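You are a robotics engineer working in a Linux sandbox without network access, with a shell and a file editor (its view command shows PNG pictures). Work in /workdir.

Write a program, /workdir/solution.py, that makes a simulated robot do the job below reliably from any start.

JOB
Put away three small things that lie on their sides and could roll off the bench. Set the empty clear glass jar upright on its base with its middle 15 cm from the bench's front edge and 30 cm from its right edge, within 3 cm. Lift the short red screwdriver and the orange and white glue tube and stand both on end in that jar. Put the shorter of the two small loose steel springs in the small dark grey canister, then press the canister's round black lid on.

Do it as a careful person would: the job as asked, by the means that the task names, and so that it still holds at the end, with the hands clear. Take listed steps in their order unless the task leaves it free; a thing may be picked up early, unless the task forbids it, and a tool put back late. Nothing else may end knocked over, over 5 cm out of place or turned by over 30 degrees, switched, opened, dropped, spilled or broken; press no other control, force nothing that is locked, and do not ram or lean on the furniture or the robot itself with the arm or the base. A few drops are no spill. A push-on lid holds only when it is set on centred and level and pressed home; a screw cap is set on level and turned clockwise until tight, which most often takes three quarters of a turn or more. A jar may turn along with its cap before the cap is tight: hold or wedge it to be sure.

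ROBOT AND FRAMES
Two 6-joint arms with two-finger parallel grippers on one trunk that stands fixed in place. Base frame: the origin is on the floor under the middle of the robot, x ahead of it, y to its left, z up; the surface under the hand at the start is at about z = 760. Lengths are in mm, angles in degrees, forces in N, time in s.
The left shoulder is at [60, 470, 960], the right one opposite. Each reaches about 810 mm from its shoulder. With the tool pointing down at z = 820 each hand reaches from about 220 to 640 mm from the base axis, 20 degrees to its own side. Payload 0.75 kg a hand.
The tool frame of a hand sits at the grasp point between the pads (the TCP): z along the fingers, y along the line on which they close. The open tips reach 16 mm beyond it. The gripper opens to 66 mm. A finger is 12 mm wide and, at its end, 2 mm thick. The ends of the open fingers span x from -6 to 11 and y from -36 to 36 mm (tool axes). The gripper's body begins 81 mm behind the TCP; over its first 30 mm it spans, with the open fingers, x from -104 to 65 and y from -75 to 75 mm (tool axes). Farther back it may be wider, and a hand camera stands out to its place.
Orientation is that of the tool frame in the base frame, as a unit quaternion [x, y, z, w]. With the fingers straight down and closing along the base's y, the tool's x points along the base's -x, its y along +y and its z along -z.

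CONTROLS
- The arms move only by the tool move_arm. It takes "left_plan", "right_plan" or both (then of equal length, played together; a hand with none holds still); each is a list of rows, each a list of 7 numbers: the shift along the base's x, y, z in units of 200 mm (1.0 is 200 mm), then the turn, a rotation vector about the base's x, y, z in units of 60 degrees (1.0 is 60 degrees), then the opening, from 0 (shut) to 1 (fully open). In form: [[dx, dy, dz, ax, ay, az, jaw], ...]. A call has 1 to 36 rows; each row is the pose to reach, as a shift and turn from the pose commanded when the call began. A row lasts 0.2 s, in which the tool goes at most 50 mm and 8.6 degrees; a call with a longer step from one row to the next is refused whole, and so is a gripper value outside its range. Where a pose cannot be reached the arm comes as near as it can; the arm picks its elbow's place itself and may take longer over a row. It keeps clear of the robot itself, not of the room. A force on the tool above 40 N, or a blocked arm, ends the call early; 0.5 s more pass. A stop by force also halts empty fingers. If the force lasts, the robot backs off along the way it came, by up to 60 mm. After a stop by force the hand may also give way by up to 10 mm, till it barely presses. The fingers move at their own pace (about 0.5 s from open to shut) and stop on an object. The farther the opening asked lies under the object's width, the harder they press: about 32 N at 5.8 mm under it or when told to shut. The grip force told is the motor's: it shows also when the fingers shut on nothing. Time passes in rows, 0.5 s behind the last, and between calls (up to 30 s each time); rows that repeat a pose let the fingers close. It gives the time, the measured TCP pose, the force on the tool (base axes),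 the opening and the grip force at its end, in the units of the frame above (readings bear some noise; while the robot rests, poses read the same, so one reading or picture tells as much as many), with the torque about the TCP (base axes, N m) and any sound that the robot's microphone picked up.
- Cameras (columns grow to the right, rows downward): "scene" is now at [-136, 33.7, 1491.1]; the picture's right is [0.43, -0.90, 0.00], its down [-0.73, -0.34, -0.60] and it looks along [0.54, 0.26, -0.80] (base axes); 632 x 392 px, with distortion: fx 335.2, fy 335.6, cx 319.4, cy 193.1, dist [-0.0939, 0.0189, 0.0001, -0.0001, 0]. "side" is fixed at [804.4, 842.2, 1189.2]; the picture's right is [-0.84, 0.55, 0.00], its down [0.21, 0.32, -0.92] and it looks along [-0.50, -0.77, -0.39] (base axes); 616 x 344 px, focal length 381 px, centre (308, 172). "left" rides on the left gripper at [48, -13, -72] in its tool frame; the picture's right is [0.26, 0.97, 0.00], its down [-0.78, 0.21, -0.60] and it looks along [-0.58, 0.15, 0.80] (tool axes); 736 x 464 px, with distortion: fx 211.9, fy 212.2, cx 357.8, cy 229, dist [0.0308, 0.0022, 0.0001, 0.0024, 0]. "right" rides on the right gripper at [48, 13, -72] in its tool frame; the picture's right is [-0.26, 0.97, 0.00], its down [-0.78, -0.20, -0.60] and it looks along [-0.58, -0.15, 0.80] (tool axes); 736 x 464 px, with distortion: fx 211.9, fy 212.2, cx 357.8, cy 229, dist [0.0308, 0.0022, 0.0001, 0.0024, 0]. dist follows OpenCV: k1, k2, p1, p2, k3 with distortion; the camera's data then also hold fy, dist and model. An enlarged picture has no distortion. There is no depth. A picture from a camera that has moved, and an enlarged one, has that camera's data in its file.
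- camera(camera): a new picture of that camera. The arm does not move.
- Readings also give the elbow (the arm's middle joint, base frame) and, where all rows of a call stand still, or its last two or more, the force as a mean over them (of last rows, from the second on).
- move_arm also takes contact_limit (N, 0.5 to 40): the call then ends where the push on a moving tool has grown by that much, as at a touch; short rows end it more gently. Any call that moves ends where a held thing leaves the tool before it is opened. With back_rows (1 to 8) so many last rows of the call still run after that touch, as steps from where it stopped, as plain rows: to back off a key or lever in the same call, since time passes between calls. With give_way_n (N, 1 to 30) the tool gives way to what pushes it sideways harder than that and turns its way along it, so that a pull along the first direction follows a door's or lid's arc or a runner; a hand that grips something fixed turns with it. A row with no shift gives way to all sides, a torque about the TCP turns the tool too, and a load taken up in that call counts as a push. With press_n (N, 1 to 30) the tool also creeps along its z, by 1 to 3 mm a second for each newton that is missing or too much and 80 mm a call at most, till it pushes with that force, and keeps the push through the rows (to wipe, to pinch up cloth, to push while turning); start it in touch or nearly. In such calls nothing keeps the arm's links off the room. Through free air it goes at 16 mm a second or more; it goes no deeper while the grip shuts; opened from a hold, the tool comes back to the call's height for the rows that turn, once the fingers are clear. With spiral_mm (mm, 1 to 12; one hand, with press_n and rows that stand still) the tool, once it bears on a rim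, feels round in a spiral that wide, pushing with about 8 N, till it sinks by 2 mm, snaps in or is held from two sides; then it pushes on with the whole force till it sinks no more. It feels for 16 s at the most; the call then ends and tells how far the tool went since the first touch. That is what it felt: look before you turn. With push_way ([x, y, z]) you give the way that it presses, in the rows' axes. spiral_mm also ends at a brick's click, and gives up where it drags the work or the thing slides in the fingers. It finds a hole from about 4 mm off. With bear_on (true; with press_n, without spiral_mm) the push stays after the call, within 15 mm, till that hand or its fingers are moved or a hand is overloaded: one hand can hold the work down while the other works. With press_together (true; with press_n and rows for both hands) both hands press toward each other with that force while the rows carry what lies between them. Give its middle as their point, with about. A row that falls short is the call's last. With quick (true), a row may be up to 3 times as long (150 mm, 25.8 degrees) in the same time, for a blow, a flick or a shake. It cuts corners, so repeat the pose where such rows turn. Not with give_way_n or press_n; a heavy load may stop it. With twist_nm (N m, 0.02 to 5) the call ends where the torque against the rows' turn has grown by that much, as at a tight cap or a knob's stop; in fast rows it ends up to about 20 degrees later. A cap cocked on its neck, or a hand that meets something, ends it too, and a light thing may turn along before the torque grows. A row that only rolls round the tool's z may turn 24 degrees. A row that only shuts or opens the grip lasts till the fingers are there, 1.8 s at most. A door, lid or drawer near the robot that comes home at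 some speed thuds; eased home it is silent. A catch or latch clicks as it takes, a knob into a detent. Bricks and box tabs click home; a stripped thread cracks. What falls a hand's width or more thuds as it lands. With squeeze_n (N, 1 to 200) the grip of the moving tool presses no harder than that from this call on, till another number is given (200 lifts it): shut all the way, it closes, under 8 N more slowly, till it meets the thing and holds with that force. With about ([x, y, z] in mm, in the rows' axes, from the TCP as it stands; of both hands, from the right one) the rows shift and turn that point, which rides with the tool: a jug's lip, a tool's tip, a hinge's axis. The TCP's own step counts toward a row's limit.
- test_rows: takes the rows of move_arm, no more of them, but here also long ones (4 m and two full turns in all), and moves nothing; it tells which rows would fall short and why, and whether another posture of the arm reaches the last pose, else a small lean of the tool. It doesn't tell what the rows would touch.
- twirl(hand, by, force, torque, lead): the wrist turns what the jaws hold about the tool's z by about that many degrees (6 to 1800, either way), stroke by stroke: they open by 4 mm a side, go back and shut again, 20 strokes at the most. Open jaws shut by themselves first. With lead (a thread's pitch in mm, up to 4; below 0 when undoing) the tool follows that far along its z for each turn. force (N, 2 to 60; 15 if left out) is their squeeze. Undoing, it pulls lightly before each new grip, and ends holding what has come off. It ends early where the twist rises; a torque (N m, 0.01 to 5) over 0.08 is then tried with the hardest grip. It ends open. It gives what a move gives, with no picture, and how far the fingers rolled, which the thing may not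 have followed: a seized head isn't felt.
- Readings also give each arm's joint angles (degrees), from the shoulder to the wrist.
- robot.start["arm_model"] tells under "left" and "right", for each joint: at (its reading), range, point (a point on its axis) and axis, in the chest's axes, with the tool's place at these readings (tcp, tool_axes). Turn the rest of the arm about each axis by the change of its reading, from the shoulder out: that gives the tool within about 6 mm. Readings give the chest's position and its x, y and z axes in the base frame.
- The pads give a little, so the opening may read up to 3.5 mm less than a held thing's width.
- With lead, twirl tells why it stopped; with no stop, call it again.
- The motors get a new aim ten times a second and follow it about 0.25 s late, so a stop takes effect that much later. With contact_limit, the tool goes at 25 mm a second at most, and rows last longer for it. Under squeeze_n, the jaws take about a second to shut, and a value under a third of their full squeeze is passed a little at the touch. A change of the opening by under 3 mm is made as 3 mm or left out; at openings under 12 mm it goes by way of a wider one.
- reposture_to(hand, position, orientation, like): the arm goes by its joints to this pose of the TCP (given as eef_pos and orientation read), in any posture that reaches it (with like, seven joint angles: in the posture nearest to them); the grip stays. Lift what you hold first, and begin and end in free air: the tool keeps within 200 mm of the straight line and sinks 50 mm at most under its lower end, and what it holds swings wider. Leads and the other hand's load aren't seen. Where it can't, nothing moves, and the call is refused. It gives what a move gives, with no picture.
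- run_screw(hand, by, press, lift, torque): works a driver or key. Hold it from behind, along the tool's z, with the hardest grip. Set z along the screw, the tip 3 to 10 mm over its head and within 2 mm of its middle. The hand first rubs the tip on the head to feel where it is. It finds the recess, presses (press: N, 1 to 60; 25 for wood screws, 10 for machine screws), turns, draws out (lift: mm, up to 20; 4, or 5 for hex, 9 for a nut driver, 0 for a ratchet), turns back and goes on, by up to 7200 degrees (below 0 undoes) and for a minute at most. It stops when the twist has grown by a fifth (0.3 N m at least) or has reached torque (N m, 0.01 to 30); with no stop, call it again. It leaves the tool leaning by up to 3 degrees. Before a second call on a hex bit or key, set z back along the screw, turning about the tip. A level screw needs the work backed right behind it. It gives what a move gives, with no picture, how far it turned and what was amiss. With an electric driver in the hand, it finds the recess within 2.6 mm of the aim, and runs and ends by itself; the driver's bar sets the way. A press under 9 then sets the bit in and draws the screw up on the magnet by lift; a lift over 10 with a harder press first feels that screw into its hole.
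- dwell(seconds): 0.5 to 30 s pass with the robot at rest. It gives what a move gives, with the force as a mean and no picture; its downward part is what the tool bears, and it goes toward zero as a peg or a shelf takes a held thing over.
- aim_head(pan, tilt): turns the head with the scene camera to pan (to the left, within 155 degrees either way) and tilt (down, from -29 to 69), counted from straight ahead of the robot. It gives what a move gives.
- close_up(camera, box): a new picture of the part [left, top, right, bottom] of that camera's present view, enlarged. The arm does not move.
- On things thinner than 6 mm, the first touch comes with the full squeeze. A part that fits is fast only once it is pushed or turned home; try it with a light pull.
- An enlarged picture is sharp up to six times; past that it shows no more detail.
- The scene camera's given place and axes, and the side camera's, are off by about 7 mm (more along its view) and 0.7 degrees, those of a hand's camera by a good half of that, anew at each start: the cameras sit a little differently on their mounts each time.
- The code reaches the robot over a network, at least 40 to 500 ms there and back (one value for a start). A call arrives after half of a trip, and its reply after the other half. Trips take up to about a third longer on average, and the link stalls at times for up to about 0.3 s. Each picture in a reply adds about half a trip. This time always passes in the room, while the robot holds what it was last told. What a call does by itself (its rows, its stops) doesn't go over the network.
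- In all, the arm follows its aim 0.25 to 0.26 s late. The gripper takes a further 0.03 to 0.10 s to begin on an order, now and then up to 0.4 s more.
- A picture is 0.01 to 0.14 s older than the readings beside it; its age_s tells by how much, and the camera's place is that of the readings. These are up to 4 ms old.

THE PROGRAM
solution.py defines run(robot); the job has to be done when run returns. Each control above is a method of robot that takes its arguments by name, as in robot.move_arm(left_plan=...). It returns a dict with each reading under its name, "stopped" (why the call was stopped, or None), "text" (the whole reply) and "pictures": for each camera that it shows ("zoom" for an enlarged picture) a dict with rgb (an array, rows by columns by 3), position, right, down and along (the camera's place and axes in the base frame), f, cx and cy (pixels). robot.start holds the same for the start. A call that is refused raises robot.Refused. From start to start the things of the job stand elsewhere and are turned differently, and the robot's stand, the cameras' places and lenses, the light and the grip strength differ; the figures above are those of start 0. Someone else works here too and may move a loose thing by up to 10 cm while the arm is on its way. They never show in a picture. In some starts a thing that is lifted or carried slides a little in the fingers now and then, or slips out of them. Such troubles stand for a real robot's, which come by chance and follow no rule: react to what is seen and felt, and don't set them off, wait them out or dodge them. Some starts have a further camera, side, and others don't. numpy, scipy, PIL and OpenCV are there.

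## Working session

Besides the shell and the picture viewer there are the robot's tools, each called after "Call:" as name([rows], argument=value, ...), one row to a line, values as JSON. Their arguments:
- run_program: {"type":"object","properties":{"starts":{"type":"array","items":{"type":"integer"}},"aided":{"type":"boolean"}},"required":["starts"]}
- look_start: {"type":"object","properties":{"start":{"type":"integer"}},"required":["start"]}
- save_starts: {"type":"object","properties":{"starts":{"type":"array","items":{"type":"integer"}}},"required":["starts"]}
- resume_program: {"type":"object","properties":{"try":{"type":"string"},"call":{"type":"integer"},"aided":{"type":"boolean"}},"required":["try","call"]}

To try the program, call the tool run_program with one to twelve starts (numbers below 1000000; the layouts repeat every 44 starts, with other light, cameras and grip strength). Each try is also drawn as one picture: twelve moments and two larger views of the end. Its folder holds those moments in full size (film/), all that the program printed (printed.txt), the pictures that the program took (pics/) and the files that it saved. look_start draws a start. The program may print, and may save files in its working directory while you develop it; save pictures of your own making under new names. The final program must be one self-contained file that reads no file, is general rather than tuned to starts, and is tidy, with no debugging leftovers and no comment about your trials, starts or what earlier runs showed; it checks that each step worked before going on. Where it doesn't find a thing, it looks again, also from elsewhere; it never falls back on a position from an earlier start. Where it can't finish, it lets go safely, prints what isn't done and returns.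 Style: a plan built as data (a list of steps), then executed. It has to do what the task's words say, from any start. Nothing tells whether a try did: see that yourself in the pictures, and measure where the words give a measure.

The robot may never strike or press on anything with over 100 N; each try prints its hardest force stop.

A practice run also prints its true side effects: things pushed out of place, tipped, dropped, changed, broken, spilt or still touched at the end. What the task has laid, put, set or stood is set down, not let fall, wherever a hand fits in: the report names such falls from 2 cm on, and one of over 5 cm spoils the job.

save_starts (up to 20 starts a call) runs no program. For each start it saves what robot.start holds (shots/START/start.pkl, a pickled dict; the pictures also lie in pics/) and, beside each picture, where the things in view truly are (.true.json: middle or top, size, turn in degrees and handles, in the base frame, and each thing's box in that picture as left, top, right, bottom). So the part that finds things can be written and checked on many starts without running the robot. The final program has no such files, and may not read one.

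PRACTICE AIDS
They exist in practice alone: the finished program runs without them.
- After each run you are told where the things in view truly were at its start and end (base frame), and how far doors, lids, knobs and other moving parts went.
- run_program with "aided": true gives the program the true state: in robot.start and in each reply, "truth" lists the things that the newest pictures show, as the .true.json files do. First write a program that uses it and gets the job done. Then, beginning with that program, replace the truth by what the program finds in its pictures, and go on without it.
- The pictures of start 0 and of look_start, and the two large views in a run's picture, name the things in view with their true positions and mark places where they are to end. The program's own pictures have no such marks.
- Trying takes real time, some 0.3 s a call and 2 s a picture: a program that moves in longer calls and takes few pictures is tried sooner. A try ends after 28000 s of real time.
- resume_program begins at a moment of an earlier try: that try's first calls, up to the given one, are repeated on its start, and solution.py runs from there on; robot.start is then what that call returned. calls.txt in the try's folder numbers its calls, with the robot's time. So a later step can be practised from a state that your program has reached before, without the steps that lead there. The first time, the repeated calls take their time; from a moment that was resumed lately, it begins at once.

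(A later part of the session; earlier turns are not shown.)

```bash
cd /workdir && cat src/c_calib.py src/d_vision.py src/e_bench.py devwrap.py
```

```text
# ---------------------------------------------------------------- calibration

def below(u, v):
    """Directions of a stereographic map of everything under a camera."""
    r2 = u * u + v * v
    return np.stack([2 * u, 2 * v, r2 - 1], -1) / (1 + r2)[..., None]


def landmarks(view):
    """Distinct spots of a view: their rays (camera axes) and their upright SIFT descriptions."""
    step = 0.5 / view.focal[0]
    u, v = np.meshgrid(*[np.arange(-0.9, 0.9, 0.01)] * 2)
    seen = view.sees(view.place + 1000 * below(u, v))
    u, v = np.meshgrid(np.arange(u[seen].min(), u[seen].max(), step),
                       np.arange(v[seen].min(), v[seen].max(), step))
    points = view.place + 1000 * below(u, v)
    grey = view.sample(cv2.cvtColor(view.rgb, cv2.COLOR_RGB2GRAY), points)
    usable = cv2.erode(np.uint8(view.sees(points)), np.ones((7, 7), np.uint8))
    sift = cv2.SIFT_create(contrastThreshold=0.015)
    spots = {}
    for spot in sift.detect(grey, usable):
        if spot.size < 14:
            spot.angle = 0
            spots[round(spot.pt[0]), round(spot.pt[1]), round(spot.size)] = spot
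    spots, looks = sift.compute(grey, sorted(spots.values(), key=lambda s: -s.response)[:1200])
    if looks is None:
        return np.zeros((0, 3)), np.zeros((0, 128), np.float32)
    at = (np.array([spot.pt for spot in spots]) - 0.25) * step + [u[0, 0], v[0, 0]]
    return below(*at.T) @ view.pose[:3, :3], np.sqrt(looks / looks.sum(1, keepdims=True))


def link_landmarks(views, found, slack):
    """Lists of (view, landmark) that show the same spot; slack is the angle that a ray may miss."""
    pairs = []
    for i, j in itertools.combinations(range(len(views)), 2):
        (rays_a, looks_a), (rays_b, looks_b) = found[i], found[j]
        if min(len(rays_a), len(rays_b)) < 20 or np.allclose(views[i].place, views[j].place):
            continue
        a, b = (np.float32(rays @ view.pose[:3, :3].T)
                for rays, view in ((rays_a, views[i]), (rays_b, views[j])))
        base = np.float32(unit(views[j].place - views[i].place))
        across = unit(np.cross(base, a)).astype(np.float32) @ b.T
        fits = ((np.abs(across) < slack) & (a @ b.T > 0.75)
                & ((a @ base)[:, None] - (b @ base)[None] > -slack))
        alike = np.where(fits, looks_a @ looks_b.T, 0)
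        rows, best = np.arange(len(alike)), alike.argmax(1)
        first, mutual = alike[rows, best], alike.argmax(0)[best] == rows
        alike[rows, best] = 0
        good = mutual & (first > 0.92) & (1 - first < 0.55 * (1 - alike.max(1)))
        rows, best = rows[good], best[good]
        if len(rows) < 12:
            continue
        if slack > 0.05:
            u, v = rays_a[rows], rays_b[best]
            _, agree = cv2.findEssentialMat(u[:, :2] / u[:, 2:], v[:, :2] / v[:, 2:], np.eye(3),
                                            cv2.RANSAC, 0.99, 0.003, 300)
            if agree is None or agree.sum() < 11:
                continue
            rows, best = rows[agree.ravel() > 0], best[agree.ravel() > 0]
        pairs += [(-first[x], (i, x), (j, y)) for x, y in zip(rows, best)]
    tracks = {}
    for _, one, other in sorted(pairs):
        a, b = (tracks.setdefault(key, dict([key])) for key in (one, other))
        if not a.keys() & b.keys():
            a.update(b)
            tracks.update({key: a for key in b.items()})
    return [list(t.items()) for t in {id(t): t for t in tracks.values()}.values() if len(t) >= 3]


def adjust(body, views, found, slack):
    """Fit joint offsets, camera mounts and landmark places to all pictures at once.

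    Returns how many well-fitting landmarks each view shows.
    """
    tracks = link_landmarks(views, found, slack)
    if len(tracks) < 50:
        return np.zeros(len(views), int)
    which = np.array([i for track in tracks for i, _ in track])
    spot = np.array([k for k, track in enumerate(tracks) for _ in track])
    rays = np.array([found[i][0][x] for track in tracks for i, x in track])
    firsts = np.flatnonzero(np.diff(spot, prepend=-1))
    poses = np.array([view.pose for view in views])[which]
    seen = np.einsum('nij,nj->ni', poses[:, :3, :3], rays)
    range_ = np.minimum((poses[:, 2, 3] - TABLE - 20) / np.maximum(-seen[:, 2], 0.1), 1500)
    places = (np.add.reduceat(poses[:, :3, 3] + seen * range_[:, None], firsts)
              / np.bincount(spot)[:, None])
    slot = {'left': 0, 'right': 14, 'scene': 20}
    spread = np.r_[np.tile(np.r_[[0.03, 0.02, 0.02, 0.05, 0.05, 0.05], [0.002] * 2,
                                 [0.006] * 3, [3.5] * 3], 2), [0.012] * 3, [8.0] * 3]
    noise = np.array([0.4 / min(view.focal[0], 500) for view in views])[which]
    noise = noise * np.array([0.6 if view.camera == 'scene' else 1 for view in views])[which]
    left, right = body.arms.values()
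    numbers = np.r_[left.offsets, body.mounts['left'], right.offsets, body.mounts['right'],
                    body.mounts['scene']]
    for turn in range(20):
        for name, at in slot.items():
            body.mounts[name] = numbers[at + 8:at + 14].copy()
            if name in body.arms:
                body.arms[name].offsets = numbers[at:at + 8].copy()
        effect = np.zeros((len(views), 6, 34))
        for i, view in enumerate(views):
            body.locate(view)
            at = slot[view.camera]
            effect[i, :3, at + 8:at + 11] = effect[i, 3:, at + 11:at + 14] = view.pose[:3, :3]
            if view.joints is not None:
                arm = body.arms[view.camera]
                terms = arm.error_terms(view.joints)
                axes, points, _ = arm.chain(view.joints + terms @ arm.offsets)
                effect[i, :, at:at + 8] = np.r_[axes.T, np.cross(axes, view.place - points).T] @ terms
        poses = np.array([view.pose for view in views])[which]
        sight = places[spot] - poses[:, :3, 3]
        length = np.linalg.norm(sight, axis=1)
        sight /= length[:, None]
        seen = np.einsum('nij,nj->ni', poses[:, :3, :3], rays)
        miss = np.linalg.norm(sight - seen, axis=1)
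        scale = np.maximum(noise, 0.3 * slack * 0.7 ** turn)
        weight = 1 / np.hypot(scale, miss)
        by_place = (np.eye(3) - sight[:, :, None] * sight[:, None]) * (weight / length)[:, None, None]
        by_number = np.concatenate([skew(seen) * weight[:, None, None], -by_place], 2) @ effect[which]
        residual = (sight - seen) * weight[:, None]
        own = np.linalg.inv(np.add.reduceat(by_place @ by_place, firsts) + 1e-7 * np.eye(3))
        cross = np.add.reduceat(by_place @ by_number, firsts)
        pull = np.add.reduceat(by_place @ residual[:, :, None], firsts)
        rows, mixed = by_number.reshape(-1, 34), cross.reshape(-1, 34)
        normal = rows.T @ rows - mixed.T @ (own @ cross).reshape(-1, 34) + np.diag(spread ** -2)
        slope = rows.T @ residual.ravel() - mixed.T @ (own @ pull).ravel() + numbers / spread ** 2
        step = -np.linalg.solve(normal, slope)
        numbers += step
        move = (own @ (pull + cross @ step[:, None]))[:, :, 0]
        places -= move / np.maximum(1, 3 * np.linalg.norm(move, axis=1) / length[firsts])[:, None]
    fits = miss < 2.5 * noise
    sure = np.add.reduceat(fits.astype(int), firsts) >= 3
    return np.bincount(which[fits & sure[spot]], minlength=len(views))


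PARK = {'left': pose(facing(0), [330, 500, 1060]), 'right': pose(facing(20), [300, -380, 1060])}
# Places high over the bench, each with the (heading, pitch, spin) from which a hand looks round.
SURVEY = {
    'left': [((400, 470, 1080), [(0, 0, 0), (90, 10, 0), (-80, 15, 10)]),
             ((520, 400, 1010), [(-100, 5, 0), (0, 25, 70), (70, 20, 0), (-10, -5, 0)]),
             ((400, 300, 1090), [(-30, 15, -70), (60, 20, 0), (-110, 20, -40)]),
             ((470, 200, 1030), [(-120, 20, -90), (-30, 25, 60), (30, 15, -40)]),
             ((330, 160, 1060), [(-50, 0, 0), (-130, 25, -90), (20, 25, 20)]),
             ((380, 70, 980), [(-50, 15, -90), (-50, 15, 70)])],
    'right': [((290, -130, 1070), [(50, 0, 0), (120, 20, 60), (-10, 20, -20)]),
              ((410, -70, 1020), [(50, 15, 90), (120, 25, 0), (-10, 15, 0), (50, 10, -80)]),
              ((320, 0, 1060), [(60, 15, 0), (130, 30, 70), (0, 30, -50)]),
              ((420, 90, 1050), [(60, 40, 0)]),
              ((300, 60, 970), [(70, 20, 0), (70, 20, 90), (60, 20, -80)]),
              ((330, -60, 950), [(40, -10, 0), (60, 0, -70)])]}


def survey(body):
    """Pictures of the bench from the head and from the empty hands in many postures."""
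    body.look('scene')
    views = [body.zoom('scene', np.array([x, y, TABLE]), 170) for x, y in ((420, 0), (500, 380))]
    for name, arm in body.arms.items():
        if arm.load:
            continue
        for place, turns in SURVEY[name]:
            for turn in turns:
                target = pose(facing(*turn), place)
                if arm.posture(target) is not None:
                    body.go(arm, target)
                    views.append(body.look(name))
        body.go(arm, PARK[name])
    return views


def calibrate(body, views):
    found = [landmarks(view) for view in views]
    for slack in (0.2, 0.008):
        counts = adjust(body, views, found, slack)
    for name in body.arms:
        if sum(count >= 15 for view, count in zip(views, counts) if view.camera == name) < 8:
            raise Trouble(f'the {name} arm could not be calibrated')


# ---------------------------------------------------------------- finding things

# A tint turns a picture (and its pixels per mm) into an image in which a thing is bright.

def darkness(rgb, scale=None):
    return -2 * np.log(rgb.mean(-1, dtype=np.float32) + 12)


def haze(rgb, scale):
    """Darkness, scaled up for the faint edges of glass."""
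    return 4 * darkness(rgb)


def greyness(rgb, scale):
    """Mid grey, as bare steel looks from afar in a picture with a white bench."""
    low, high = np.float32(rgb.min(-1)), np.float32(rgb.max(-1))
    return np.clip(np.minimum(195 - high, low - 30) / 50, 0, 1) * (low > 0.7 * high)


def redness(rgb, scale):
    r, g, b = np.moveaxis(np.float32(rgb), -1, 0)
    return np.clip((r - np.maximum(g, b) - np.abs(g - b)) / (r + 15) * 3.5 - 0.5, 0, 1)


def orangeness(rgb, scale):
    r, g, b = np.moveaxis(np.float32(rgb), -1, 0)
    return np.clip(np.minimum(r - g, 2 * (g - b)) / (r + 15) * 4.5 - 0.5, 0, 1)


def coils(rgb, scale):
    """Patches that are ribbed as finely as a spring."""
    blur = lambda image, mm: cv2.GaussianBlur(image, None, mm * scale)
    ripple = np.abs(blur(darkness(rgb), 0.14) - blur(darkness(rgb), 0.4))
    energy = blur(np.minimum(ripple, 0.12), 0.5)
    disc = cv2.getStructuringElement(cv2.MORPH_ELLIPSE, (int(2 * scale) * 2 + 1,) * 2)
    return 12 * cv2.morphologyEx(energy, cv2.MORPH_OPEN, disc)


FLANK, RIM, SEAM, MOUTH = range(4)


def flank(*profile):
    """Edges along both sides of a profile of (distance along the axis, radius)."""
    along, radius = np.array(profile, float).T
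    s = np.linspace(along[0], along[-1], int(min(np.ptp(along) / 3, 12)) + 3)[1:-1]
    slope = np.interp(s + 0.5, along, radius) - np.interp(s - 0.5, along, radius)
    return [(FLANK, a, np.interp(a, along, radius), side, -b, 1)
            for a, b in zip(s, slope) for side in (-1, 1)]


def circle_edge(kind, s, radius, outward=0, count=12):
    """Edges round a circle: a body's end (RIM), a change of paint (SEAM) or an opening (MOUTH)."""
    return [(kind, s, radius, 2 * np.pi * (k + 0.5) / count, outward, kind != SEAM)
            for k in range(count)]


def drum(low, high, radius, count, kind=RIM):
    return (flank((low, radius), (high, radius)) + circle_edge(kind, low, radius, -1, count)
            + circle_edge(kind, high, radius, 1, count))


class Thing:
    """A body of revolution whose edges show in a tint. Its axis starts at the end to go down."""

    def __init__(self, name, tint, profile, edges, level, sure, lying=None, faint=np.inf, afar=None):
        self.name, self.tint, self.edges = name, tint, np.array(edges, float)
        self.profile = np.array(profile, float)
        self.length, self.radius = self.profile.max(0)
        self.extent = np.hypot(self.length / 2, self.radius)
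        self.level, self.sure, self.lying, self.faint = level, sure, lying, faint
        self.afar = afar
        self.middle = self.axis = None

    def at(self, s):
        return self.middle + self.axis * (s - self.length / 2)

    @property
    def frame(self):
        return pose(rot(UP * np.radians(heading_of(self.axis) if self.lying else 0)), self.middle)

    def rim_points(self):
        """Points on the surface, for telling how near it comes to others."""
        across = unit(np.cross(self.axis, [0.1, 0.7, 0.7]))
        ring = np.array([rot(self.axis * a) @ across for a in np.arange(12) * np.pi / 6])
        return np.concatenate([self.at(s) + ring * self.width(s) / 2
                               for s in np.linspace(0, self.length, 4)])

    def distance(self, points):
        """From points to the cylinder round the thing."""
        along = (points - self.middle) @ self.axis
        across = np.linalg.norm(points - self.middle - along[:, None] * self.axis, axis=1)
        return np.hypot(np.maximum(np.abs(along) - self.length / 2, 0), np.maximum(across - self.radius, 0))

    def width(self, s):
        return 2 * np.interp(s, *self.profile.T)

    def resting(self, x, y, heading):
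        """Middles and axes of the thing at rest on the bench."""
        x, y, heading = np.broadcast_arrays(x, y, heading)
        height, rise = self.lying or (self.length / 2, np.pi / 2)
        axis = np.stack([np.cos(heading) * np.cos(rise), np.sin(heading) * np.cos(rise),
                         np.full(x.shape, np.sin(rise))], -1)
        return np.stack([x, y, np.full(x.shape, TABLE + height)], -1), axis

    def worth(self, contrast):
        """How well a step in the tint speaks for an edge of this thing."""
        return contrast / (np.abs(contrast) + 0.4) / (1 + (contrast / self.faint) ** 4)

    def outline(self, middles, axes, eye):
        """For each pose: edge points as seen from the eye, their normals, and which ones show."""
        kind, s, radius, angle, axial, radial = self.edges.T
        axes = axes[:, None]
        centres = middles[:, None] + (s - self.length / 2)[:, None] * axes
        along = ((eye - centres) * axes).sum(-1)
        toward = eye - centres - along[..., None] * axes
        across = np.linalg.norm(toward, axis=-1) + 1e-6
        grazing = (radius - axial * along) / across
        angle = np.where(kind == FLANK, angle * np.arccos(np.clip(grazing, -1, 1)), angle)
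        toward /= across[..., None]
        out = np.cos(angle)[..., None] * toward + np.sin(angle)[..., None] * np.cross(axes, toward)
        facing_eye = np.cos(angle) * across - radius
        shows = np.select([kind == FLANK, kind == RIM, kind == SEAM],
                          [np.abs(grazing) < 1, (facing_eye > 0) != (axial * along > 0),
                           facing_eye > 0.3 * np.hypot(along, across)], True)
        return centres + radius[:, None] * out, axial[:, None] * axes + radial[:, None] * out, shows


def match(thing, parts, middles, axes, reach):
    """Mean contrast across the thing's edges, for each pose, over (view, tint, edges in sight)."""
    total, weight = 0, 0.1 * len(thing.edges)
    for view, image, in_sight in parts:
        points, normals, shows = thing.outline(middles, axes, view.place)
        both = points + np.array([-reach, reach])[:, None, None, None] * normals
        inside, outside = view.sample(image, both)
        total = total + (thing.worth(inside - outside) * shows * in_sight).sum(1)
        weight = weight + (shows * in_sight).sum(1)
    return total / weight


def fit(thing, views, place, steps, spreads, reaches):
    """Climb from zeros to the numbers whose pose, place(numbers), matches the views best.

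    Edges are sought within each reach (mm) in turn; numbers beyond their spreads cost a little.
    """
    numbers = np.zeros(len(steps))
    middle = place(numbers[None])[0][0]
    crops = [view.crop(middle, thing.extent + 20) for view in views]
    crops = [(view, thing.tint(view.rgb, view.scale(middle))) for view in crops if view is not None]
    if not crops:
        return numbers, 0.0
    moves = np.array([m for m in itertools.product((0, -1, 1), repeat=len(numbers))
                      if np.count_nonzero(m) <= 2]) * steps
    for reach in reaches:
        parts = []
        for view, image in crops:
            points = thing.outline(*place(numbers[None]), view.place)[0][0]
            pixels = reach * view.scale(middle)
            parts.append((view, cv2.GaussianBlur(image, None, max(0.6 * pixels, 0.5)),
                          view.shows(points, pixels)))
        for size in (reach, reach / 2.5):
            for _ in range(8):
                trials = numbers + size * moves
                scores = (match(thing, parts, *place(trials), reach)
                          - 0.01 * np.log1p((trials / spreads) ** 2).sum(1))
                numbers = trials[scores.argmax()]
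                if scores.argmax() == 0:
                    break
    return numbers, scores.max()


def fit_closely(thing, views, place, steps, spreads):
    """Middle, axis and match from enlarged pictures, for a thing near its guess or farther off."""
    fits = [fit(thing, views, place, steps, spreads, reaches)
            for reaches in ((1.5, 0.8, 0.45), (4.0, 2.0, 0.9, 0.45))]
    numbers, score = max(fits, key=lambda found: found[1])
    middles, axes = place(numbers[None])
    return middles[0], axes[0], score


def best_views(views, point, count):
    """The views that show a point most closely and steeply."""
    worth = [view.sees(point[None])[0] * view.scale(point) * unit(view.place - point)[2]
             for view in views]
    return [views[k] for k in np.argsort(worth)[::-1][:count] if worth[k] > 0]


def top_view(views, grid):
    """Colours of a level grid: the median over the views, of which steep ones count most."""
    colours, weights = [], []
    for view in views:
        steep = unit(view.place - grid)[..., 2]
        weight = view.sees(grid) * (steep > 0.5) * steep ** 4 * np.minimum(view.scale(grid), 1.5) ** 2
        colours.append(view.sample(view.rgb, grid))
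        weights.append(np.float32(weight))
    colours, weights = np.array(colours), np.array(weights)
    order = np.argsort(colours.sum(-1, dtype=np.uint16), 0)
    running = np.cumsum(np.take_along_axis(weights, order, 0), 0)
    median = np.take_along_axis(order, (running < 0.55 * running[-1]).sum(0)[None], 0)
    return np.take_along_axis(colours, median[..., None], 0)[0], running[-1] > 0


def guesses(thing, views, x_range, y_range, count, step=1.5):
    """Likely (x, y, heading) of a thing at rest, from a top view."""
    grid = plane_grid(x_range, y_range, TABLE + thing.level, step)
    colours, seen = top_view(views, grid)
    pad = int(thing.length / step) + 20
    image = np.pad(cv2.GaussianBlur(thing.tint(colours, 1 / step), None, 0.8), pad, 'edge')
    rows, columns = seen.shape
    best, turned = np.full(seen.shape, -1.0), np.zeros(seen.shape)
    for heading in np.radians(np.arange(0, 360, 10) if thing.lying else [0]):
        middle, axis = thing.resting(np.zeros(1), 0, heading)
        points, normals, shows = (a[0] for a in thing.outline(middle, axis, np.array([1, 1, 1e5])))
        ends = (points[:, :2] + np.array([-2, 2])[:, None, None] * normals[:, :2])[:, shows]
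        score = np.zeros(seen.shape, np.float32)
        for (x0, y0), (x1, y1) in zip(*(np.round(ends / step).astype(int) + pad)):
            score += thing.worth(image[y0:y0 + rows, x0:x0 + columns] - image[y1:y1 + rows, x1:x1 + columns])
        score /= shows.sum()
        turned[score > best] = heading
        best = np.maximum(best, score)
    peaks = np.argwhere(seen & (best == ndimage.maximum_filter(best, 11)))
    peaks = peaks[np.argsort(-best[tuple(peaks.T)])[:count]]
    return [(*grid[r, c, :2], turned[r, c]) for r, c in peaks]


def at_rest(thing, x, y, heading):
    """The place, steps and spreads for fitting a resting thing near a guess."""
    def place(numbers):
        return thing.resting(x + numbers[:, 0], y + numbers[:, 1], heading + numbers[:, 2:].sum(1))

    count = 3 if thing.lying else 2
    return place, np.array([1, 1, 2.5 / thing.length])[:count], np.array([20, 20, 1])[:count]


def search(thing, views, x_range, y_range, count=20):
    """Fitted (middle, axis, match) for the likely places of a thing, the best first."""
    thing = copy.copy(thing)
    thing.tint = thing.afar or thing.tint
    fits = []
    for x, y, heading in guesses(thing, views, x_range, y_range, count):
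        place, *rest = at_rest(thing, x, y, heading)
        nearest = best_views(views, np.array([x, y, TABLE + thing.level]), 8)
        numbers, score = fit(thing, nearest, place, *rest, (2.5, 1.2))
        fits.append((*(item[0] for item in place(numbers[None])), score))
    fits.sort(key=lambda found: -found[2])
    return [found for k, found in enumerate(fits)
            if all(np.linalg.norm(found[0] - better[0]) > 12 for better in fits[:k])]


HANDLE = [(0, 8.5), (2, 10), (6, 12), (12, 13.3), (16, 13.4), (24, 12.6), (32, 10.8), (40, 8.8),
          (47, 8.1), (54, 8.8), (59, 9.6), (62, 9)]


def things():
    return {
        'jar': Thing('glass jar', haze, [(0, 31), (65, 31)], drum(0, 65, 31, 32),
                     level=3, sure=0.3, faint=4),
        'canister': Thing('canister', darkness, [(0, 15.5), (49, 15.5)],
                          drum(0, 48.5, 15.5, 12) + circle_edge(MOUTH, 48.5, 14.2, count=36),
                          level=49, sure=0.3),
        'lid': Thing('canister lid', darkness, [(0, 17.7), (7, 17.7)], drum(0, 6.7, 17.7, 36),
                     level=5, sure=0.3),
        'screwdriver': Thing('screwdriver', redness, HANDLE + [(62.5, 2.7), (86, 2.7), (94, 0.5)],
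                             flank(*HANDLE) + circle_edge(RIM, 0, 8.5, -1)
                             + circle_edge(RIM, 62, 9, 1), level=11, sure=0.28, lying=(10.2, -0.1)),
        'tube': Thing('glue tube', orangeness,
                      [(0, 4.9), (15, 4.9), (20, 7.5), (53, 7.5), (57.3, 1.5)],
                      drum(0, 15, 4.9, 8) + drum(22.3, 31.3, 7.5, 10, SEAM)
                      + drum(34.8, 40.8, 7.5, 10, SEAM) + drum(48, 52.8, 7.5, 10, SEAM),
                      level=10, sure=0.3, lying=(7.5, 0)),
        'spring': Thing('short spring', coils, [(0, 4.3), (26.5, 4.3)], drum(0, 26.5, 4, 24),
                        level=4, sure=0.25, lying=(4.3, 0), afar=greyness)}


# ---------------------------------------------------------------- the bench

def find_corner(views):
    """Pose of the bench's front right corner; x runs to the back, y to the left."""
    grid = plane_grid((60, 560), (-420, 260), TABLE, 2)
    light = -cv2.GaussianBlur(darkness(top_view(views, grid)[0]), None, 0.8)
    found = []
    for heading in np.arange(-15, 15.1, 0.5):
        turn = rot(UP * np.radians(heading))
        cells = (grid @ turn.T - grid[0, 0]) / 2
        image = ndimage.map_coordinates(light, [cells[..., 1], cells[..., 0]], order=1, mode='nearest')
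        front = np.gradient(image, axis=1)[160:280, :160].mean(0)
        column = front.argmax()
        right = np.gradient(image, axis=0)[:200, column + 8:column + 70].mean(1)
        found.append((front.max() + right.max(), min(front.max(), right.max()),
                      pose(turn, turn @ grid[right.argmax(), column])))
    _, weaker, corner = max(found, key=lambda item: item[0])
    if weaker < 0.1:
        raise Trouble("the bench's edges were not found")
    return corner


def taken_or_bare(view):
    """Per pixel: 0 where hidden, 1 on the bare bench or its green mat, 2 on anything else."""
    r, g, b = np.moveaxis(np.float32(view.rgb), -1, 0)
    low, high = view.rgb.min(-1), view.rgb.max(-1)
    bare = (low > 125) & (low > 0.8 * high) | (g > 1.3 * np.maximum(r, b)) & (g > 70)
    bare = cv2.morphologyEx(np.uint8(bare), cv2.MORPH_OPEN, np.ones((3, 3), np.uint8))
    return np.uint8(view.free > 0) * (2 - bare)


class Bench:
    """The bench's place, and the distance from any point to its walls and the clutter on it."""
    CELL = 5
    DEPTH, WIDTH = 570, 800
    SIDE_WALL = (183, 255)  # how far behind the front edge it begins, and its height

    def __init__(self, views):
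        self.corner = find_corner(views)
        self.grid = plane_grid((100, 920), (-400, 720), TABLE, self.CELL)
        self.heights = np.zeros(self.grid.shape[:2])
        marks = [taken_or_bare(view) for view in views]
        for height in range(5, 111, self.CELL):
            bare = taken = 0
            for view, mark in zip(views, marks):
                found = view.sample(mark, self.grid + UP * height, smooth=False)
                behind = self.grid + (self.grid - view.place) * height / (view.place[2] - TABLE - height)
                bare = bare + (found == 1)
                taken = taken + ((found == 2) & self.holds(behind))
            self.heights[(bare <= 0.06 * taken) & (taken >= 8)] = height + 3
        back, left, _ = np.moveaxis(apply(inverse(self.corner), self.grid), -1, 0)
        begins, height = self.SIDE_WALL
        self.heights[(back > begins) & (left < 2) & (left > -24)] = height
        self.heights[back > self.DEPTH + 15] = height
        self.field = None

    def at(self, back, left, height=0.0):
        return apply(self.corner, [back, left, height])

    def holds(self, points):
        back, left, _ = np.moveaxis(apply(inverse(self.corner), points), -1, 0)
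        return (back > 0) & (back < self.DEPTH) & (left > 0) & (left < self.WIDTH)

    def forget(self, point, radius):
        """Take a thing that is tracked by itself out of the clutter."""
        near = np.linalg.norm((self.grid - point)[..., :2], axis=-1) < radius
        self.heights[near & (self.heights < 80)] = 0
        self.field = None

    def distance(self, points):
        if self.field is None:
            empty = np.arange(0.5, 70) * self.CELL > self.heights[..., None]
            self.field = (ndimage.distance_transform_edt(empty) - 0.5) * self.CELL
        cells = (points - self.grid[0, 0]) / self.CELL - [0, 0, 0.5]
        return ndimage.map_coordinates(self.field, cells.T[[1, 0, 2]], order=1, mode='nearest')

import pickle as _pk, traceback as _tb, time as _time
np.set_printoptions(precision=1,suppress=True,linewidth=200)
class _Rec:
    def __init__(s,r): s._r=r; s.start=r.start; s.Refused=r.Refused; s._log=[]; s.truth={}; s._see(r.start); s.notes=[]
    def _see(s,rep):
        for t in rep.get('truth') or []: s.truth[t['name']]=t
    def __getattr__(s,n):
        def f(**k):
            rep=getattr(s._r,n)(**k); s._see(rep); keep={a:b for a,b in rep.items() if a not in('text','pictures')}
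            if 'sound' in rep.get('text','') or rep.get('stopped'): keep['text']=rep['text']
            keep['pictures']={c:{**p,'rgb':cv2.imencode('.png',p['rgb'])[1]} for c,p in rep.get('pictures',{}).items()}
            s._log.append((n,k,keep)); return rep
        return f
_run=run; _BODY=[]; _init=Body.__init__
def _init2(s,r): _init(s,r); _BODY.append(s)
Body.__init__=_init2
def _key(st): return str((st['left_eef_pos'],st['left_joint angles'],round(st['pictures']['scene']['f'],1)))
def _numbers(b): L,R=b.arms.values(); return np.r_[L.offsets,b.mounts['left'],R.offsets,b.mounts['right'],b.mounts['scene']]
def cached(body):
    x=_CAL.get(_key(body.robot.start))
    if x is None: return False
    x=np.array(x)
    for name,at in {'left':0,'right':14,'scene':20}.items():
        body.mounts[name]=x[at+8:at+14].copy()
        if name in body.arms: body.arms[name].offsets=x[at:at+8].copy()
    return True
def run(robot):
    r=_Rec(robot); t=_time.time()
    try: _run(r)
    finally:
        _pk.dump((robot.start,r._log),open('log.pkl','wb')); print('real s',round(_time.time()-t))
        if _BODY: _pk.dump((_key(robot.start),_numbers(_BODY[0]).tolist(),r.notes),open('cal.pkl','wb'))
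_NAMES={'screwdriver':'short screwdriver'}
def _true(s,thing):
    t=s.body.robot.truth.get(_NAMES.get(thing.name,thing.name))
    return t and f"{np.array(t['centre']).round(1).tolist()} tilt {t.get('tilt')}"
def _off(s,thing,m,a):
    t=s.body.robot.truth.get(_NAMES.get(thing.name,thing.name))
    return t and f"{(m-t['centre']).round(1).tolist()} tilt {np.degrees(np.arccos(min(abs(a[2]),1))):.0f}/{t.get('tilt')}"
def _note(s,*a):
    r=s.body.robot
    if len(a)>4 and isinstance(a[-3],Thing):
        views,thing,m,ax=a[-4:]; a=a[:-4]; ims=[]
        for v in views:
            im=np.ascontiguousarray(np.where(v.free[...,None]>0,v.rgb,v.rgb//2+[0,0,40]).astype(np.uint8)[...,::-1]); P,_,sh=thing.outline(m[None],ax[None],v.place)
            for p,ok in zip(v.project(P[0][sh[0]]),v.sees(P[0][sh[0]])): cv2.circle(im,tuple(np.int32(np.clip(p,-9000,9000)*8).tolist()),16,(0,255,255) if ok else (255,0,255),-1,cv2.LINE_AA,3)
            cv2.imwrite(f'fit_{len(r._log):03d}_{v.camera}.jpg',im)
    line=f'{len(r._log)} '+' '.join(str(x) for x in a if not (isinstance(x,tuple) and any(isinstance(y,np.ndarray) for y in x))).replace('np.float64','')
    r.notes.append(line); open('notes.txt','a').write(line+'\n')
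Hands.note=_note; Hands.true=_true; Hands.off=_off
```

Call:
run_program(starts=[0,7,24,36,4,11], aided=true)

```text
start 0: the program ran to its end; ended at 468 s after 310 calls; force stops 0; side effects: none; picture: runs/016_start0/film.png
truly, at the start (base frame, mm): glass jar middle [390.0, -63.0, 792.0], turned 9.0 degrees; workbench end top [300.0, 0.0, 760.0], turned -90.0 degrees; short screwdriver middle [582.0, 403.0, 770.0], turned -99.0 degrees; glue tube middle [585.0, 439.0, 767.0], turned 23.0 degrees; short spring middle [586.0, 304.0, 764.0], turned -69.0 degrees; canister middle [239.0, -21.0, 784.0], turned 135.0 degrees; soldering iron middle [409.0, 295.0, 837.0], turned 28.0 degrees; canister lid middle [320.0, -110.0, 763.0], turned -90.0 degrees; handle rest middle [289.0, 230.0, 808.0], turned -152.0 degrees; lid middle [542.0, -59.0, 824.0], turned -155.0 degrees; slip-joint pliers middle [405.0, 272.0, 768.0], turned -155.0 degrees; slip-joint pliers handle middle [395.0, 246.0, 768.0], turned to 0.0 degrees (shut 0.0, open 28.0); insulating tape middle [393.0, 408.0, 786.0], turned -90.0 degrees; flux jar middle [542.0, -59.0, 794.0], turned -155.0 degrees; cloth tape middle [479.0, 146.0, 784.0], turned -90.0 degrees; insulating tape middle [402.0, 395.0, 768.0], turned -90.0 degrees
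truly, at the end (base frame, mm): glass jar middle [361.0, 98.0, 792.0], turned 20.0 degrees; workbench end top [300.0, 0.0, 760.0], turned -90.0 degrees; short screwdriver middle [355.0, 92.0, 811.0], turned -135.0 degrees; glue tube middle [370.0, 109.0, 795.0], turned -104.0 degrees; short spring middle [234.0, -30.0, 777.0], turned -141.0 degrees; canister middle [233.0, -33.0, 784.0], turned 129.0 degrees; canister lid middle [248.0, 27.0, 763.0], turned 41.0 degrees; glue cap middle [370.0, 109.0, 771.0], turned -104.0 degrees; handle rest middle [289.0, 230.0, 808.0], turned -152.0 degrees; cloth tape middle [479.0, 146.0, 784.0], turned -90.0 degrees; insulating tape middle [393.0, 408.0, 786.0], turned -90.0 degrees; lid middle [542.0, -59.0, 824.0], turned -155.0 degrees; slip-joint pliers handle middle [395.0, 246.0, 768.0], turned to 0.0 degrees (shut 0.0, open 28.0); flux jar middle [542.0, -59.0, 794.0], turned -155.0 degrees; soldering iron middle [410.0, 295.0, 837.0], turned 28.0 degrees; guitar string middle [351.0, 609.0, 767.0]
truly, parts that move: slip-joint pliers handle turns from 0 (shut) to 28 (open) degrees: 0 at the start, 0 to 0 on the way, 0 at the end; long-nose pliers handle turns from 0 (shut) to 28 (open) degrees: -0 at the start, -0 to -0 on the way, -0 at the end; sixth tuner key turns from 0 (shut) to 360 (open) degrees: -0 at the start, -0 to -0 on the way, -0 at the end; fifth tuner key turns from 0 (shut) to 360 (open) degrees: -0 at the start, -0 to -0 on the way, -0 at the end; fourth tuner key turns from 0 (shut) to 360 (open) degrees: -0 at the start, -0 to -0 on the way, -0 at the end; third tuner key turns from 0 (shut) to 360 (open) degrees: -0 at the start, -0 to -0 on the way, -0 at the end; second tuner key turns from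 0 (shut) to 360 (open) degrees: -0 at the start, -0 to -0 on the way, -0 at the end; first tuner key turns from 0 (shut) to 360 (open) degrees: -0 at the start, -0 to -0 on the way, -0 at the end
real s 492

start 7: the program ran to its end; ended at 304 s after 182 calls; force stops 0; side effects: none; picture: runs/016_start7/film.png
truly, at the start (base frame, mm): glass jar middle [441.0, -4.0, 792.0], turned 172.0 degrees; workbench end top [300.0, 50.0, 760.0], turned -90.0 degrees; short screwdriver middle [582.0, 453.0, 770.0], turned -99.0 degrees; glue tube middle [585.0, 489.0, 767.0], turned 23.0 degrees; short spring middle [586.0, 354.0, 764.0], turned -69.0 degrees; canister middle [294.0, 136.0, 784.0], turned 121.0 degrees; soldering iron middle [409.0, 345.0, 837.0], turned 28.0 degrees; handle rest middle [289.0, 280.0, 808.0], turned -152.0 degrees; insulating tape middle [393.0, 458.0, 786.0], turned -90.0 degrees; slip-joint pliers middle [405.0, 322.0, 768.0], turned -155.0 degrees; slip-joint pliers handle middle [395.0, 296.0, 768.0], turned to 0.0 degrees (shut 0.0, open 28.0); insulating tape middle [402.0, 445.0, 768.0], turned -90.0 degrees; tape scrap middle [447.0, 432.0, 766.0], turned -90.0 degrees; iron stand middle [494.0, 405.0, 807.0], turned -165.0 degrees; long-nose pliers handle middle [449.0, 498.0, 766.0], turned to -0.0 degrees (shut 0.0, open 28.0); cloth tape middle [479.0, 196.0, 784.0], turned -90.0 degrees
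truly, at the end (base frame, mm): glass jar middle [370.0, 151.0, 792.0], turned 180.0 degrees; workbench end top [300.0, 50.0, 760.0], turned -90.0 degrees; short screwdriver middle [362.0, 159.0, 811.0], turned 112.0 degrees; glue tube middle [588.0, 490.0, 767.0], turned 22.0 degrees; short spring middle [586.0, 354.0, 764.0], turned -69.0 degrees; canister middle [294.0, 136.0, 784.0], turned 121.0 degrees; glue cap middle [579.0, 512.0, 767.0], turned 22.0 degrees; second tuner key middle [618.0, 548.0, 795.0], turned to -0.0 degrees (shut 0.0, open 360.0); gauge block middle [563.0, 477.0, 764.0], turned -162.0 degrees; third tuner key middle [591.0, 561.0, 795.0], turned to -0.0 degrees (shut 0.0, open 360.0); first tuner key middle [645.0, 535.0, 795.0], turned to -0.0 degrees (shut 0.0, open 360.0); fourth tuner key middle [563.0, 574.0, 795.0], turned to -0.0 degrees (shut 0.0, open 360.0); pin puller middle [518.0, 481.0, 765.0], turned -156.0 degrees; fifth tuner key middle [536.0, 587.0, 795.0], turned to -0.0 degrees (shut 0.0, open 360.0); bit holder middle [588.0, 399.0, 764.0], turned -160.0 degrees; iron stand middle [494.0, 405.0, 807.0], turned -165.0 degrees
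truly, parts that move: slip-joint pliers handle turns from 0 (shut) to 28 (open) degrees: 0 at the start, 0 to 0 on the way, 0 at the end; long-nose pliers handle turns from 0 (shut) to 28 (open) degrees: -0 at the start, -0 to -0 on the way, -0 at the end; sixth tuner key turns from 0 (shut) to 360 (open) degrees: -0 at the start, -0 to -0 on the way, -0 at the end; second tuner key turns from 0 (shut) to 360 (open) degrees: -0 at the start, -0 to -0 on the way, -0 at the end; third tuner key turns from 0 (shut) to 360 (open) degrees: -0 at the start, -0 to -0 on the way, -0 at the end; first tuner key turns from 0 (shut) to 360 (open) degrees: -0 at the start, -0 to -0 on the way, -0 at the end; fourth tuner key turns from 0 (shut) to 360 (open) degrees: -0 at the start, -0 to -0 on the way, -0 at the end; fifth tuner key turns from 0 (shut) to 360 (open) degrees: -0 at the start, -0 to -0 on the way, -0 at the end
Not done: stand the glue tube in the jar (the fingers did not get down beside the glue tube).
real s 318

start 24: the program ran to its end; ended at 488 s after 299 calls; force stops 2, the hardest at 42 N; side effects: canister/cap is still touched; picture: runs/016_start24/film.png
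truly, at the start (base frame, mm): glass jar middle [490.0, -50.0, 792.0], turned -90.0 degrees; workbench end top [350.0, 0.0, 760.0], turned -90.0 degrees; short screwdriver middle [632.0, 403.0, 770.0], turned -99.0 degrees; glue tube middle [635.0, 439.0, 767.0], turned 23.0 degrees; short spring middle [636.0, 304.0, 764.0], turned -69.0 degrees; canister middle [350.0, 121.0, 784.0], turned -13.0 degrees; canister lid middle [370.0, -110.0, 763.0], turned -90.0 degrees; soldering iron middle [459.0, 295.0, 837.0], turned 28.0 degrees; handle rest middle [339.0, 230.0, 808.0], turned -152.0 degrees; lid middle [592.0, -59.0, 824.0], turned -155.0 degrees; flux jar middle [592.0, -59.0, 794.0], turned -155.0 degrees; slip-joint pliers middle [455.0, 272.0, 768.0], turned -155.0 degrees; slip-joint pliers handle middle [445.0, 246.0, 768.0], turned to 0.0 degrees (shut 0.0, open 28.0); cloth tape middle [529.0, 146.0, 784.0], turned -90.0 degrees; drilling block middle [616.0, 31.0, 802.0], turned -152.0 degrees; insulating tape middle [443.0, 408.0, 786.0], turned -90.0 degrees
truly, at the end (base frame, mm): glass jar middle [407.0, 76.0, 792.0], turned -74.0 degrees; workbench end top [350.0, 0.0, 760.0], turned -90.0 degrees; short screwdriver middle [404.0, 85.0, 807.0], turned -122.0 degrees; glue tube middle [433.0, 108.0, 791.0], turned -109.0 degrees; short spring middle [349.0, 119.0, 777.0], turned 108.0 degrees; canister middle [347.0, 122.0, 784.0], turned -14.0 degrees; canister lid middle [375.0, -112.0, 833.0], turned -89.0 degrees; lid middle [592.0, -59.0, 824.0], turned -155.0 degrees; flux jar middle [592.0, -59.0, 794.0], turned -155.0 degrees; glue cap middle [433.0, 108.0, 767.0], turned -109.0 degrees; drilling block middle [616.0, 31.0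, 802.0], turned -152.0 degrees; cloth tape middle [529.0, 146.0, 784.0], turned -90.0 degrees; insulating tape middle [443.0, 408.0, 786.0], turned -90.0 degrees; guitar string middle [401.0, 609.0, 767.0]; soldering iron middle [460.0, 295.0, 837.0], turned 28.0 degrees; insulating tape middle [452.0, 395.0, 768.0], turned -90.0 degrees
truly, parts that move: slip-joint pliers handle turns from 0 (shut) to 28 (open) degrees: 0 at the start, 0 to 0 on the way, 0 at the end; long-nose pliers handle turns from 0 (shut) to 28 (open) degrees: -0 at the start, -0 to -0 on the way, -0 at the end; sixth tuner key turns from 0 (shut) to 360 (open) degrees: -0 at the start, -0 to -0 on the way, -0 at the end; fifth tuner key turns from 0 (shut) to 360 (open) degrees: -0 at the start, -0 to -0 on the way, -0 at the end; third tuner key turns from 0 (shut) to 360 (open) degrees: -0 at the start, -0 to -0 on the way, -0 at the end; second tuner key turns from 0 (shut) to 360 (open) degrees: -0 at the start, -0 to -0 on the way, -0 at the end; fourth tuner key turns from 0 (shut) to 360 (open) degrees: -0 at the start, -0 to -0 on the way, -0 at the end; first tuner key turns from 0 (shut) to 360 (open) degrees: -0 at the start, -0 to -0 on the way, -0 at the end
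Not done: press the lid on the canister (the canister lid slipped out of the fingers).
real s 482

start 36: the program ran to its end; ended at 577 s after 305 calls; force stops 0; side effects: canister was pushed out of place; canister is still touched; picture: runs/016_start36/film.png
truly, at the start (base frame, mm): glass jar middle [414.0, 19.0, 792.0], turned 111.0 degrees; workbench end top [300.0, 50.0, 760.0], turned -90.0 degrees; short screwdriver middle [582.0, 453.0, 770.0], turned -99.0 degrees; glue tube middle [585.0, 489.0, 767.0], turned 23.0 degrees; short spring middle [586.0, 354.0, 764.0], turned -69.0 degrees; canister middle [375.0, -86.0, 784.0], turned -145.0 degrees; soldering iron middle [409.0, 345.0, 837.0], turned 28.0 degrees; canister lid middle [320.0, -60.0, 763.0], turned -90.0 degrees; lid middle [542.0, -9.0, 824.0], turned -155.0 degrees; handle rest middle [289.0, 280.0, 808.0], turned -152.0 degrees; slip-joint pliers middle [405.0, 322.0, 768.0], turned -155.0 degrees; slip-joint pliers handle middle [395.0, 296.0, 768.0], turned to 0.0 degrees (shut 0.0, open 28.0); flux jar middle [542.0, -9.0, 794.0], turned -155.0 degrees; insulating tape middle [393.0, 458.0, 786.0], turned -90.0 degrees; insulating tape middle [402.0, 445.0, 768.0], turned -90.0 degrees; cloth tape middle [479.0, 196.0, 784.0], turned -90.0 degrees
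truly, at the end (base frame, mm): glass jar middle [360.0, 150.0, 792.0], turned 115.0 degrees; workbench end top [300.0, 50.0, 760.0], turned -90.0 degrees; short screwdriver middle [349.0, 160.0, 811.0], turned 111.0 degrees; glue tube middle [368.0, 140.0, 795.0], turned 112.0 degrees; short spring middle [333.0, -88.0, 906.0], turned 168.0 degrees; canister middle [332.0, -87.0, 914.0], turned -115.0 degrees; canister lid middle [320.0, -60.0, 763.0], turned -90.0 degrees; lid middle [542.0, -9.0, 824.0], turned -155.0 degrees; soldering iron middle [409.0, 345.0, 837.0], turned 28.0 degrees; flux jar middle [542.0, -9.0, 794.0], turned -155.0 degrees; insulating tape middle [393.0, 458.0, 786.0], turned -90.0 degrees; glue cap middle [368.0, 140.0, 771.0], turned 112.0 degrees; insulating tape middle [402.0, 445.0, 768.0], turned -90.0 degrees; long-nose pliers handle middle [449.0, 498.0, 766.0], turned to -0.0 degrees (shut 0.0, open 28.0); long-nose pliers middle [468.0, 514.0, 766.0], turned -173.0 degrees; tape scrap middle [447.0, 432.0, 766.0], turned -90.0 degrees
truly, parts that move: slip-joint pliers handle turns from 0 (shut) to 28 (open) degrees: 0 at the start, 0 to 0 on the way, 0 at the end; long-nose pliers handle turns from 0 (shut) to 28 (open) degrees: -0 at the start, -0 to -0 on the way, -0 at the end; sixth tuner key turns from 0 (shut) to 360 (open) degrees: -0 at the start, -0 to -0 on the way, -0 at the end; second tuner key turns from 0 (shut) to 360 (open) degrees: -0 at the start, -0 to -0 on the way, -0 at the end; third tuner key turns from 0 (shut) to 360 (open) degrees: -0 at the start, -0 to -0 on the way, -0 at the end; first tuner key turns from 0 (shut) to 360 (open) degrees: -0 at the start, -0 to -0 on the way, -0 at the end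; fourth tuner key turns from 0 (shut) to 360 (open) degrees: -0 at the start, -0 to -0 on the way, -0 at the end; fifth tuner key turns from 0 (shut) to 360 (open) degrees: -0 at the start, -0 to -0 on the way, -0 at the end
Not done: press the lid on the canister (the canister lid did not stay in sight).
real s 574

start 4: the program ran to its end; ended at 207 s after 102 calls; force stops 0; side effects: none; picture: runs/016_start4/film.png
truly, at the start (base frame, mm): glass jar middle [497.0, -36.0, 792.0], turned 7.0 degrees; workbench end top [350.0, 0.0, 760.0], turned -90.0 degrees; short screwdriver middle [632.0, 403.0, 770.0], turned -99.0 degrees; glue tube middle [635.0, 439.0, 767.0], turned 23.0 degrees; short spring middle [636.0, 304.0, 764.0], turned -69.0 degrees; canister middle [412.0, -55.0, 784.0], turned 88.0 degrees; soldering iron middle [459.0, 295.0, 837.0], turned 28.0 degrees; handle rest middle [339.0, 230.0, 808.0], turned -152.0 degrees; slip-joint pliers handle middle [445.0, 246.0, 768.0], turned to 0.0 degrees (shut 0.0, open 28.0); slip-joint pliers middle [455.0, 272.0, 768.0], turned -155.0 degrees; canister lid middle [370.0, -110.0, 763.0], turned -90.0 degrees; cloth tape middle [529.0, 146.0, 784.0], turned -90.0 degrees; insulating tape middle [443.0, 408.0, 786.0], turned -90.0 degrees; long spring middle [556.0, 217.0, 764.0], turned -55.0 degrees; insulating tape middle [452.0, 395.0, 768.0], turned -90.0 degrees; tape scrap middle [497.0, 382.0, 766.0], turned -90.0 degrees
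truly, at the end (base frame, mm): glass jar middle [411.0, 98.0, 792.0], turned 17.0 degrees; workbench end top [350.0, 0.0, 760.0], turned -90.0 degrees; short screwdriver middle [633.0, 402.0, 770.0], turned -98.0 degrees; glue tube middle [635.0, 439.0, 767.0], turned 23.0 degrees; short spring middle [636.0, 304.0, 764.0], turned -69.0 degrees; canister middle [412.0, -55.0, 784.0], turned 88.0 degrees; gauge block middle [611.0, 427.0, 764.0], turned -163.0 degrees; screwdriver bit middle [644.0, 351.0, 771.0], turned -160.0 degrees; screwdriver bit middle [650.0, 354.0, 771.0], turned -160.0 degrees; screwdriver bit middle [638.0, 349.0, 771.0], turned -160.0 degrees; screwdriver bit middle [632.0, 347.0, 771.0], turned -160.0 degrees; bit holder middle [638.0, 349.0, 764.0], turned -160.0 degrees; screwdriver bit middle [626.0, 345.0, 771.0], turned -160.0 degrees; glue cap middle [625.0, 461.0, 767.0], turned 23.0 degrees; pin puller middle [568.0, 431.0, 765.0], turned -156.0 degrees; iron stand middle [544.0, 355.0, 807.0], turned -165.0 degrees
truly, parts that move: slip-joint pliers handle turns from 0 (shut) to 28 (open) degrees: 0 at the start, 0 to 0 on the way, 0 at the end; long-nose pliers handle turns from 0 (shut) to 28 (open) degrees: -0 at the start, -0 to -0 on the way, -0 at the end; sixth tuner key turns from 0 (shut) to 360 (open) degrees: -0 at the start, -0 to -0 on the way, -0 at the end; fifth tuner key turns from 0 (shut) to 360 (open) degrees: -0 at the start, -0 to -0 on the way, -0 at the end; third tuner key turns from 0 (shut) to 360 (open) degrees: -0 at the start, -0 to -0 on the way, -0 at the end; second tuner key turns from 0 (shut) to 360 (open) degrees: -0 at the start, -0 to -0 on the way, -0 at the end; fourth tuner key turns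 from 0 (shut) to 360 (open) degrees: -0 at the start, -0 to -0 on the way, -0 at the end; first tuner key turns from 0 (shut) to 360 (open) degrees: -0 at the start, -0 to -0 on the way, -0 at the end
Not done: stand the screwdriver in the jar (the fingers did not close on the screwdriver).
real s 245

start 11: the program ran to its end; ended at 284 s after 170 calls; force stops 0; side effects: none; picture: runs/016_start11/film.png
truly, at the start (base frame, mm): glass jar middle [390.0, 21.0, 792.0], turned -27.0 degrees; workbench end top [300.0, 50.0, 760.0], turned -90.0 degrees; short screwdriver middle [582.0, 453.0, 770.0], turned -99.0 degrees; glue tube middle [585.0, 489.0, 767.0], turned 23.0 degrees; short spring middle [586.0, 354.0, 764.0], turned -69.0 degrees; canister middle [231.0, 145.0, 784.0], turned -39.0 degrees; soldering iron middle [409.0, 345.0, 837.0], turned 28.0 degrees; canister lid middle [320.0, -60.0, 763.0], turned -90.0 degrees; handle rest middle [289.0, 280.0, 808.0], turned -152.0 degrees; slip-joint pliers middle [405.0, 322.0, 768.0], turned -155.0 degrees; slip-joint pliers handle middle [395.0, 296.0, 768.0], turned to 0.0 degrees (shut 0.0, open 28.0); insulating tape middle [393.0, 458.0, 786.0], turned -90.0 degrees; insulating tape middle [402.0, 445.0, 768.0], turned -90.0 degrees; lid middle [542.0, -9.0, 824.0], turned -155.0 degrees; tape scrap middle [447.0, 432.0, 766.0], turned -90.0 degrees; iron stand middle [494.0, 405.0, 807.0], turned -165.0 degrees
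truly, at the end (base frame, mm): glass jar middle [363.0, 149.0, 792.0], turned -19.0 degrees; workbench end top [300.0, 50.0, 760.0], turned -90.0 degrees; short screwdriver middle [292.0, 19.0, 770.0], turned -38.0 degrees; glue tube middle [585.0, 489.0, 767.0], turned 23.0 degrees; short spring middle [586.0, 354.0, 764.0], turned -69.0 degrees; canister middle [231.0, 145.0, 784.0], turned -39.0 degrees; canister lid middle [320.0, -60.0, 763.0], turned -90.0 degrees; soldering iron middle [409.0, 345.0, 837.0], turned 28.0 degrees; insulating tape middle [393.0, 458.0, 786.0], turned -90.0 degrees; lid middle [542.0, -9.0, 824.0], turned -155.0 degrees; insulating tape middle [402.0, 445.0, 768.0], turned -90.0 degrees; flux jar middle [542.0, -9.0, 794.0], turned -155.0 degrees; long-nose pliers handle middle [449.0, 498.0, 766.0], turned to -0.0 degrees (shut 0.0, open 28.0); long-nose pliers middle [468.0, 514.0, 766.0], turned -173.0 degrees; tape scrap middle [447.0, 432.0, 766.0], turned -90.0 degrees; large screwdriver middle [541.0, 598.0, 773.0], turned -65.0 degrees
truly, parts that move: slip-joint pliers handle turns from 0 (shut) to 28 (open) degrees: 0 at the start, 0 to 0 on the way, 0 at the end; long-nose pliers handle turns from 0 (shut) to 28 (open) degrees: -0 at the start, -0 to -0 on the way, -0 at the end; sixth tuner key turns from 0 (shut) to 360 (open) degrees: -0 at the start, -0 to -0 on the way, -0 at the end; fifth tuner key turns from 0 (shut) to 360 (open) degrees: -0 at the start, -0 to -0 on the way, -0 at the end; second tuner key turns from 0 (shut) to 360 (open) degrees: -0 at the start, -0 to -0 on the way, -0 at the end; third tuner key turns from 0 (shut) to 360 (open) degrees: -0 at the start, -0 to -0 on the way, -0 at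 the end; first tuner key turns from 0 (shut) to 360 (open) degrees: -0 at the start, -0 to -0 on the way, -0 at the end; fourth tuner key turns from 0 (shut) to 360 (open) degrees: -0 at the start, -0 to -0 on the way, -0 at the end
Not done: stand the screwdriver in the jar (the screwdriver did not stay in sight).
real s 312
```

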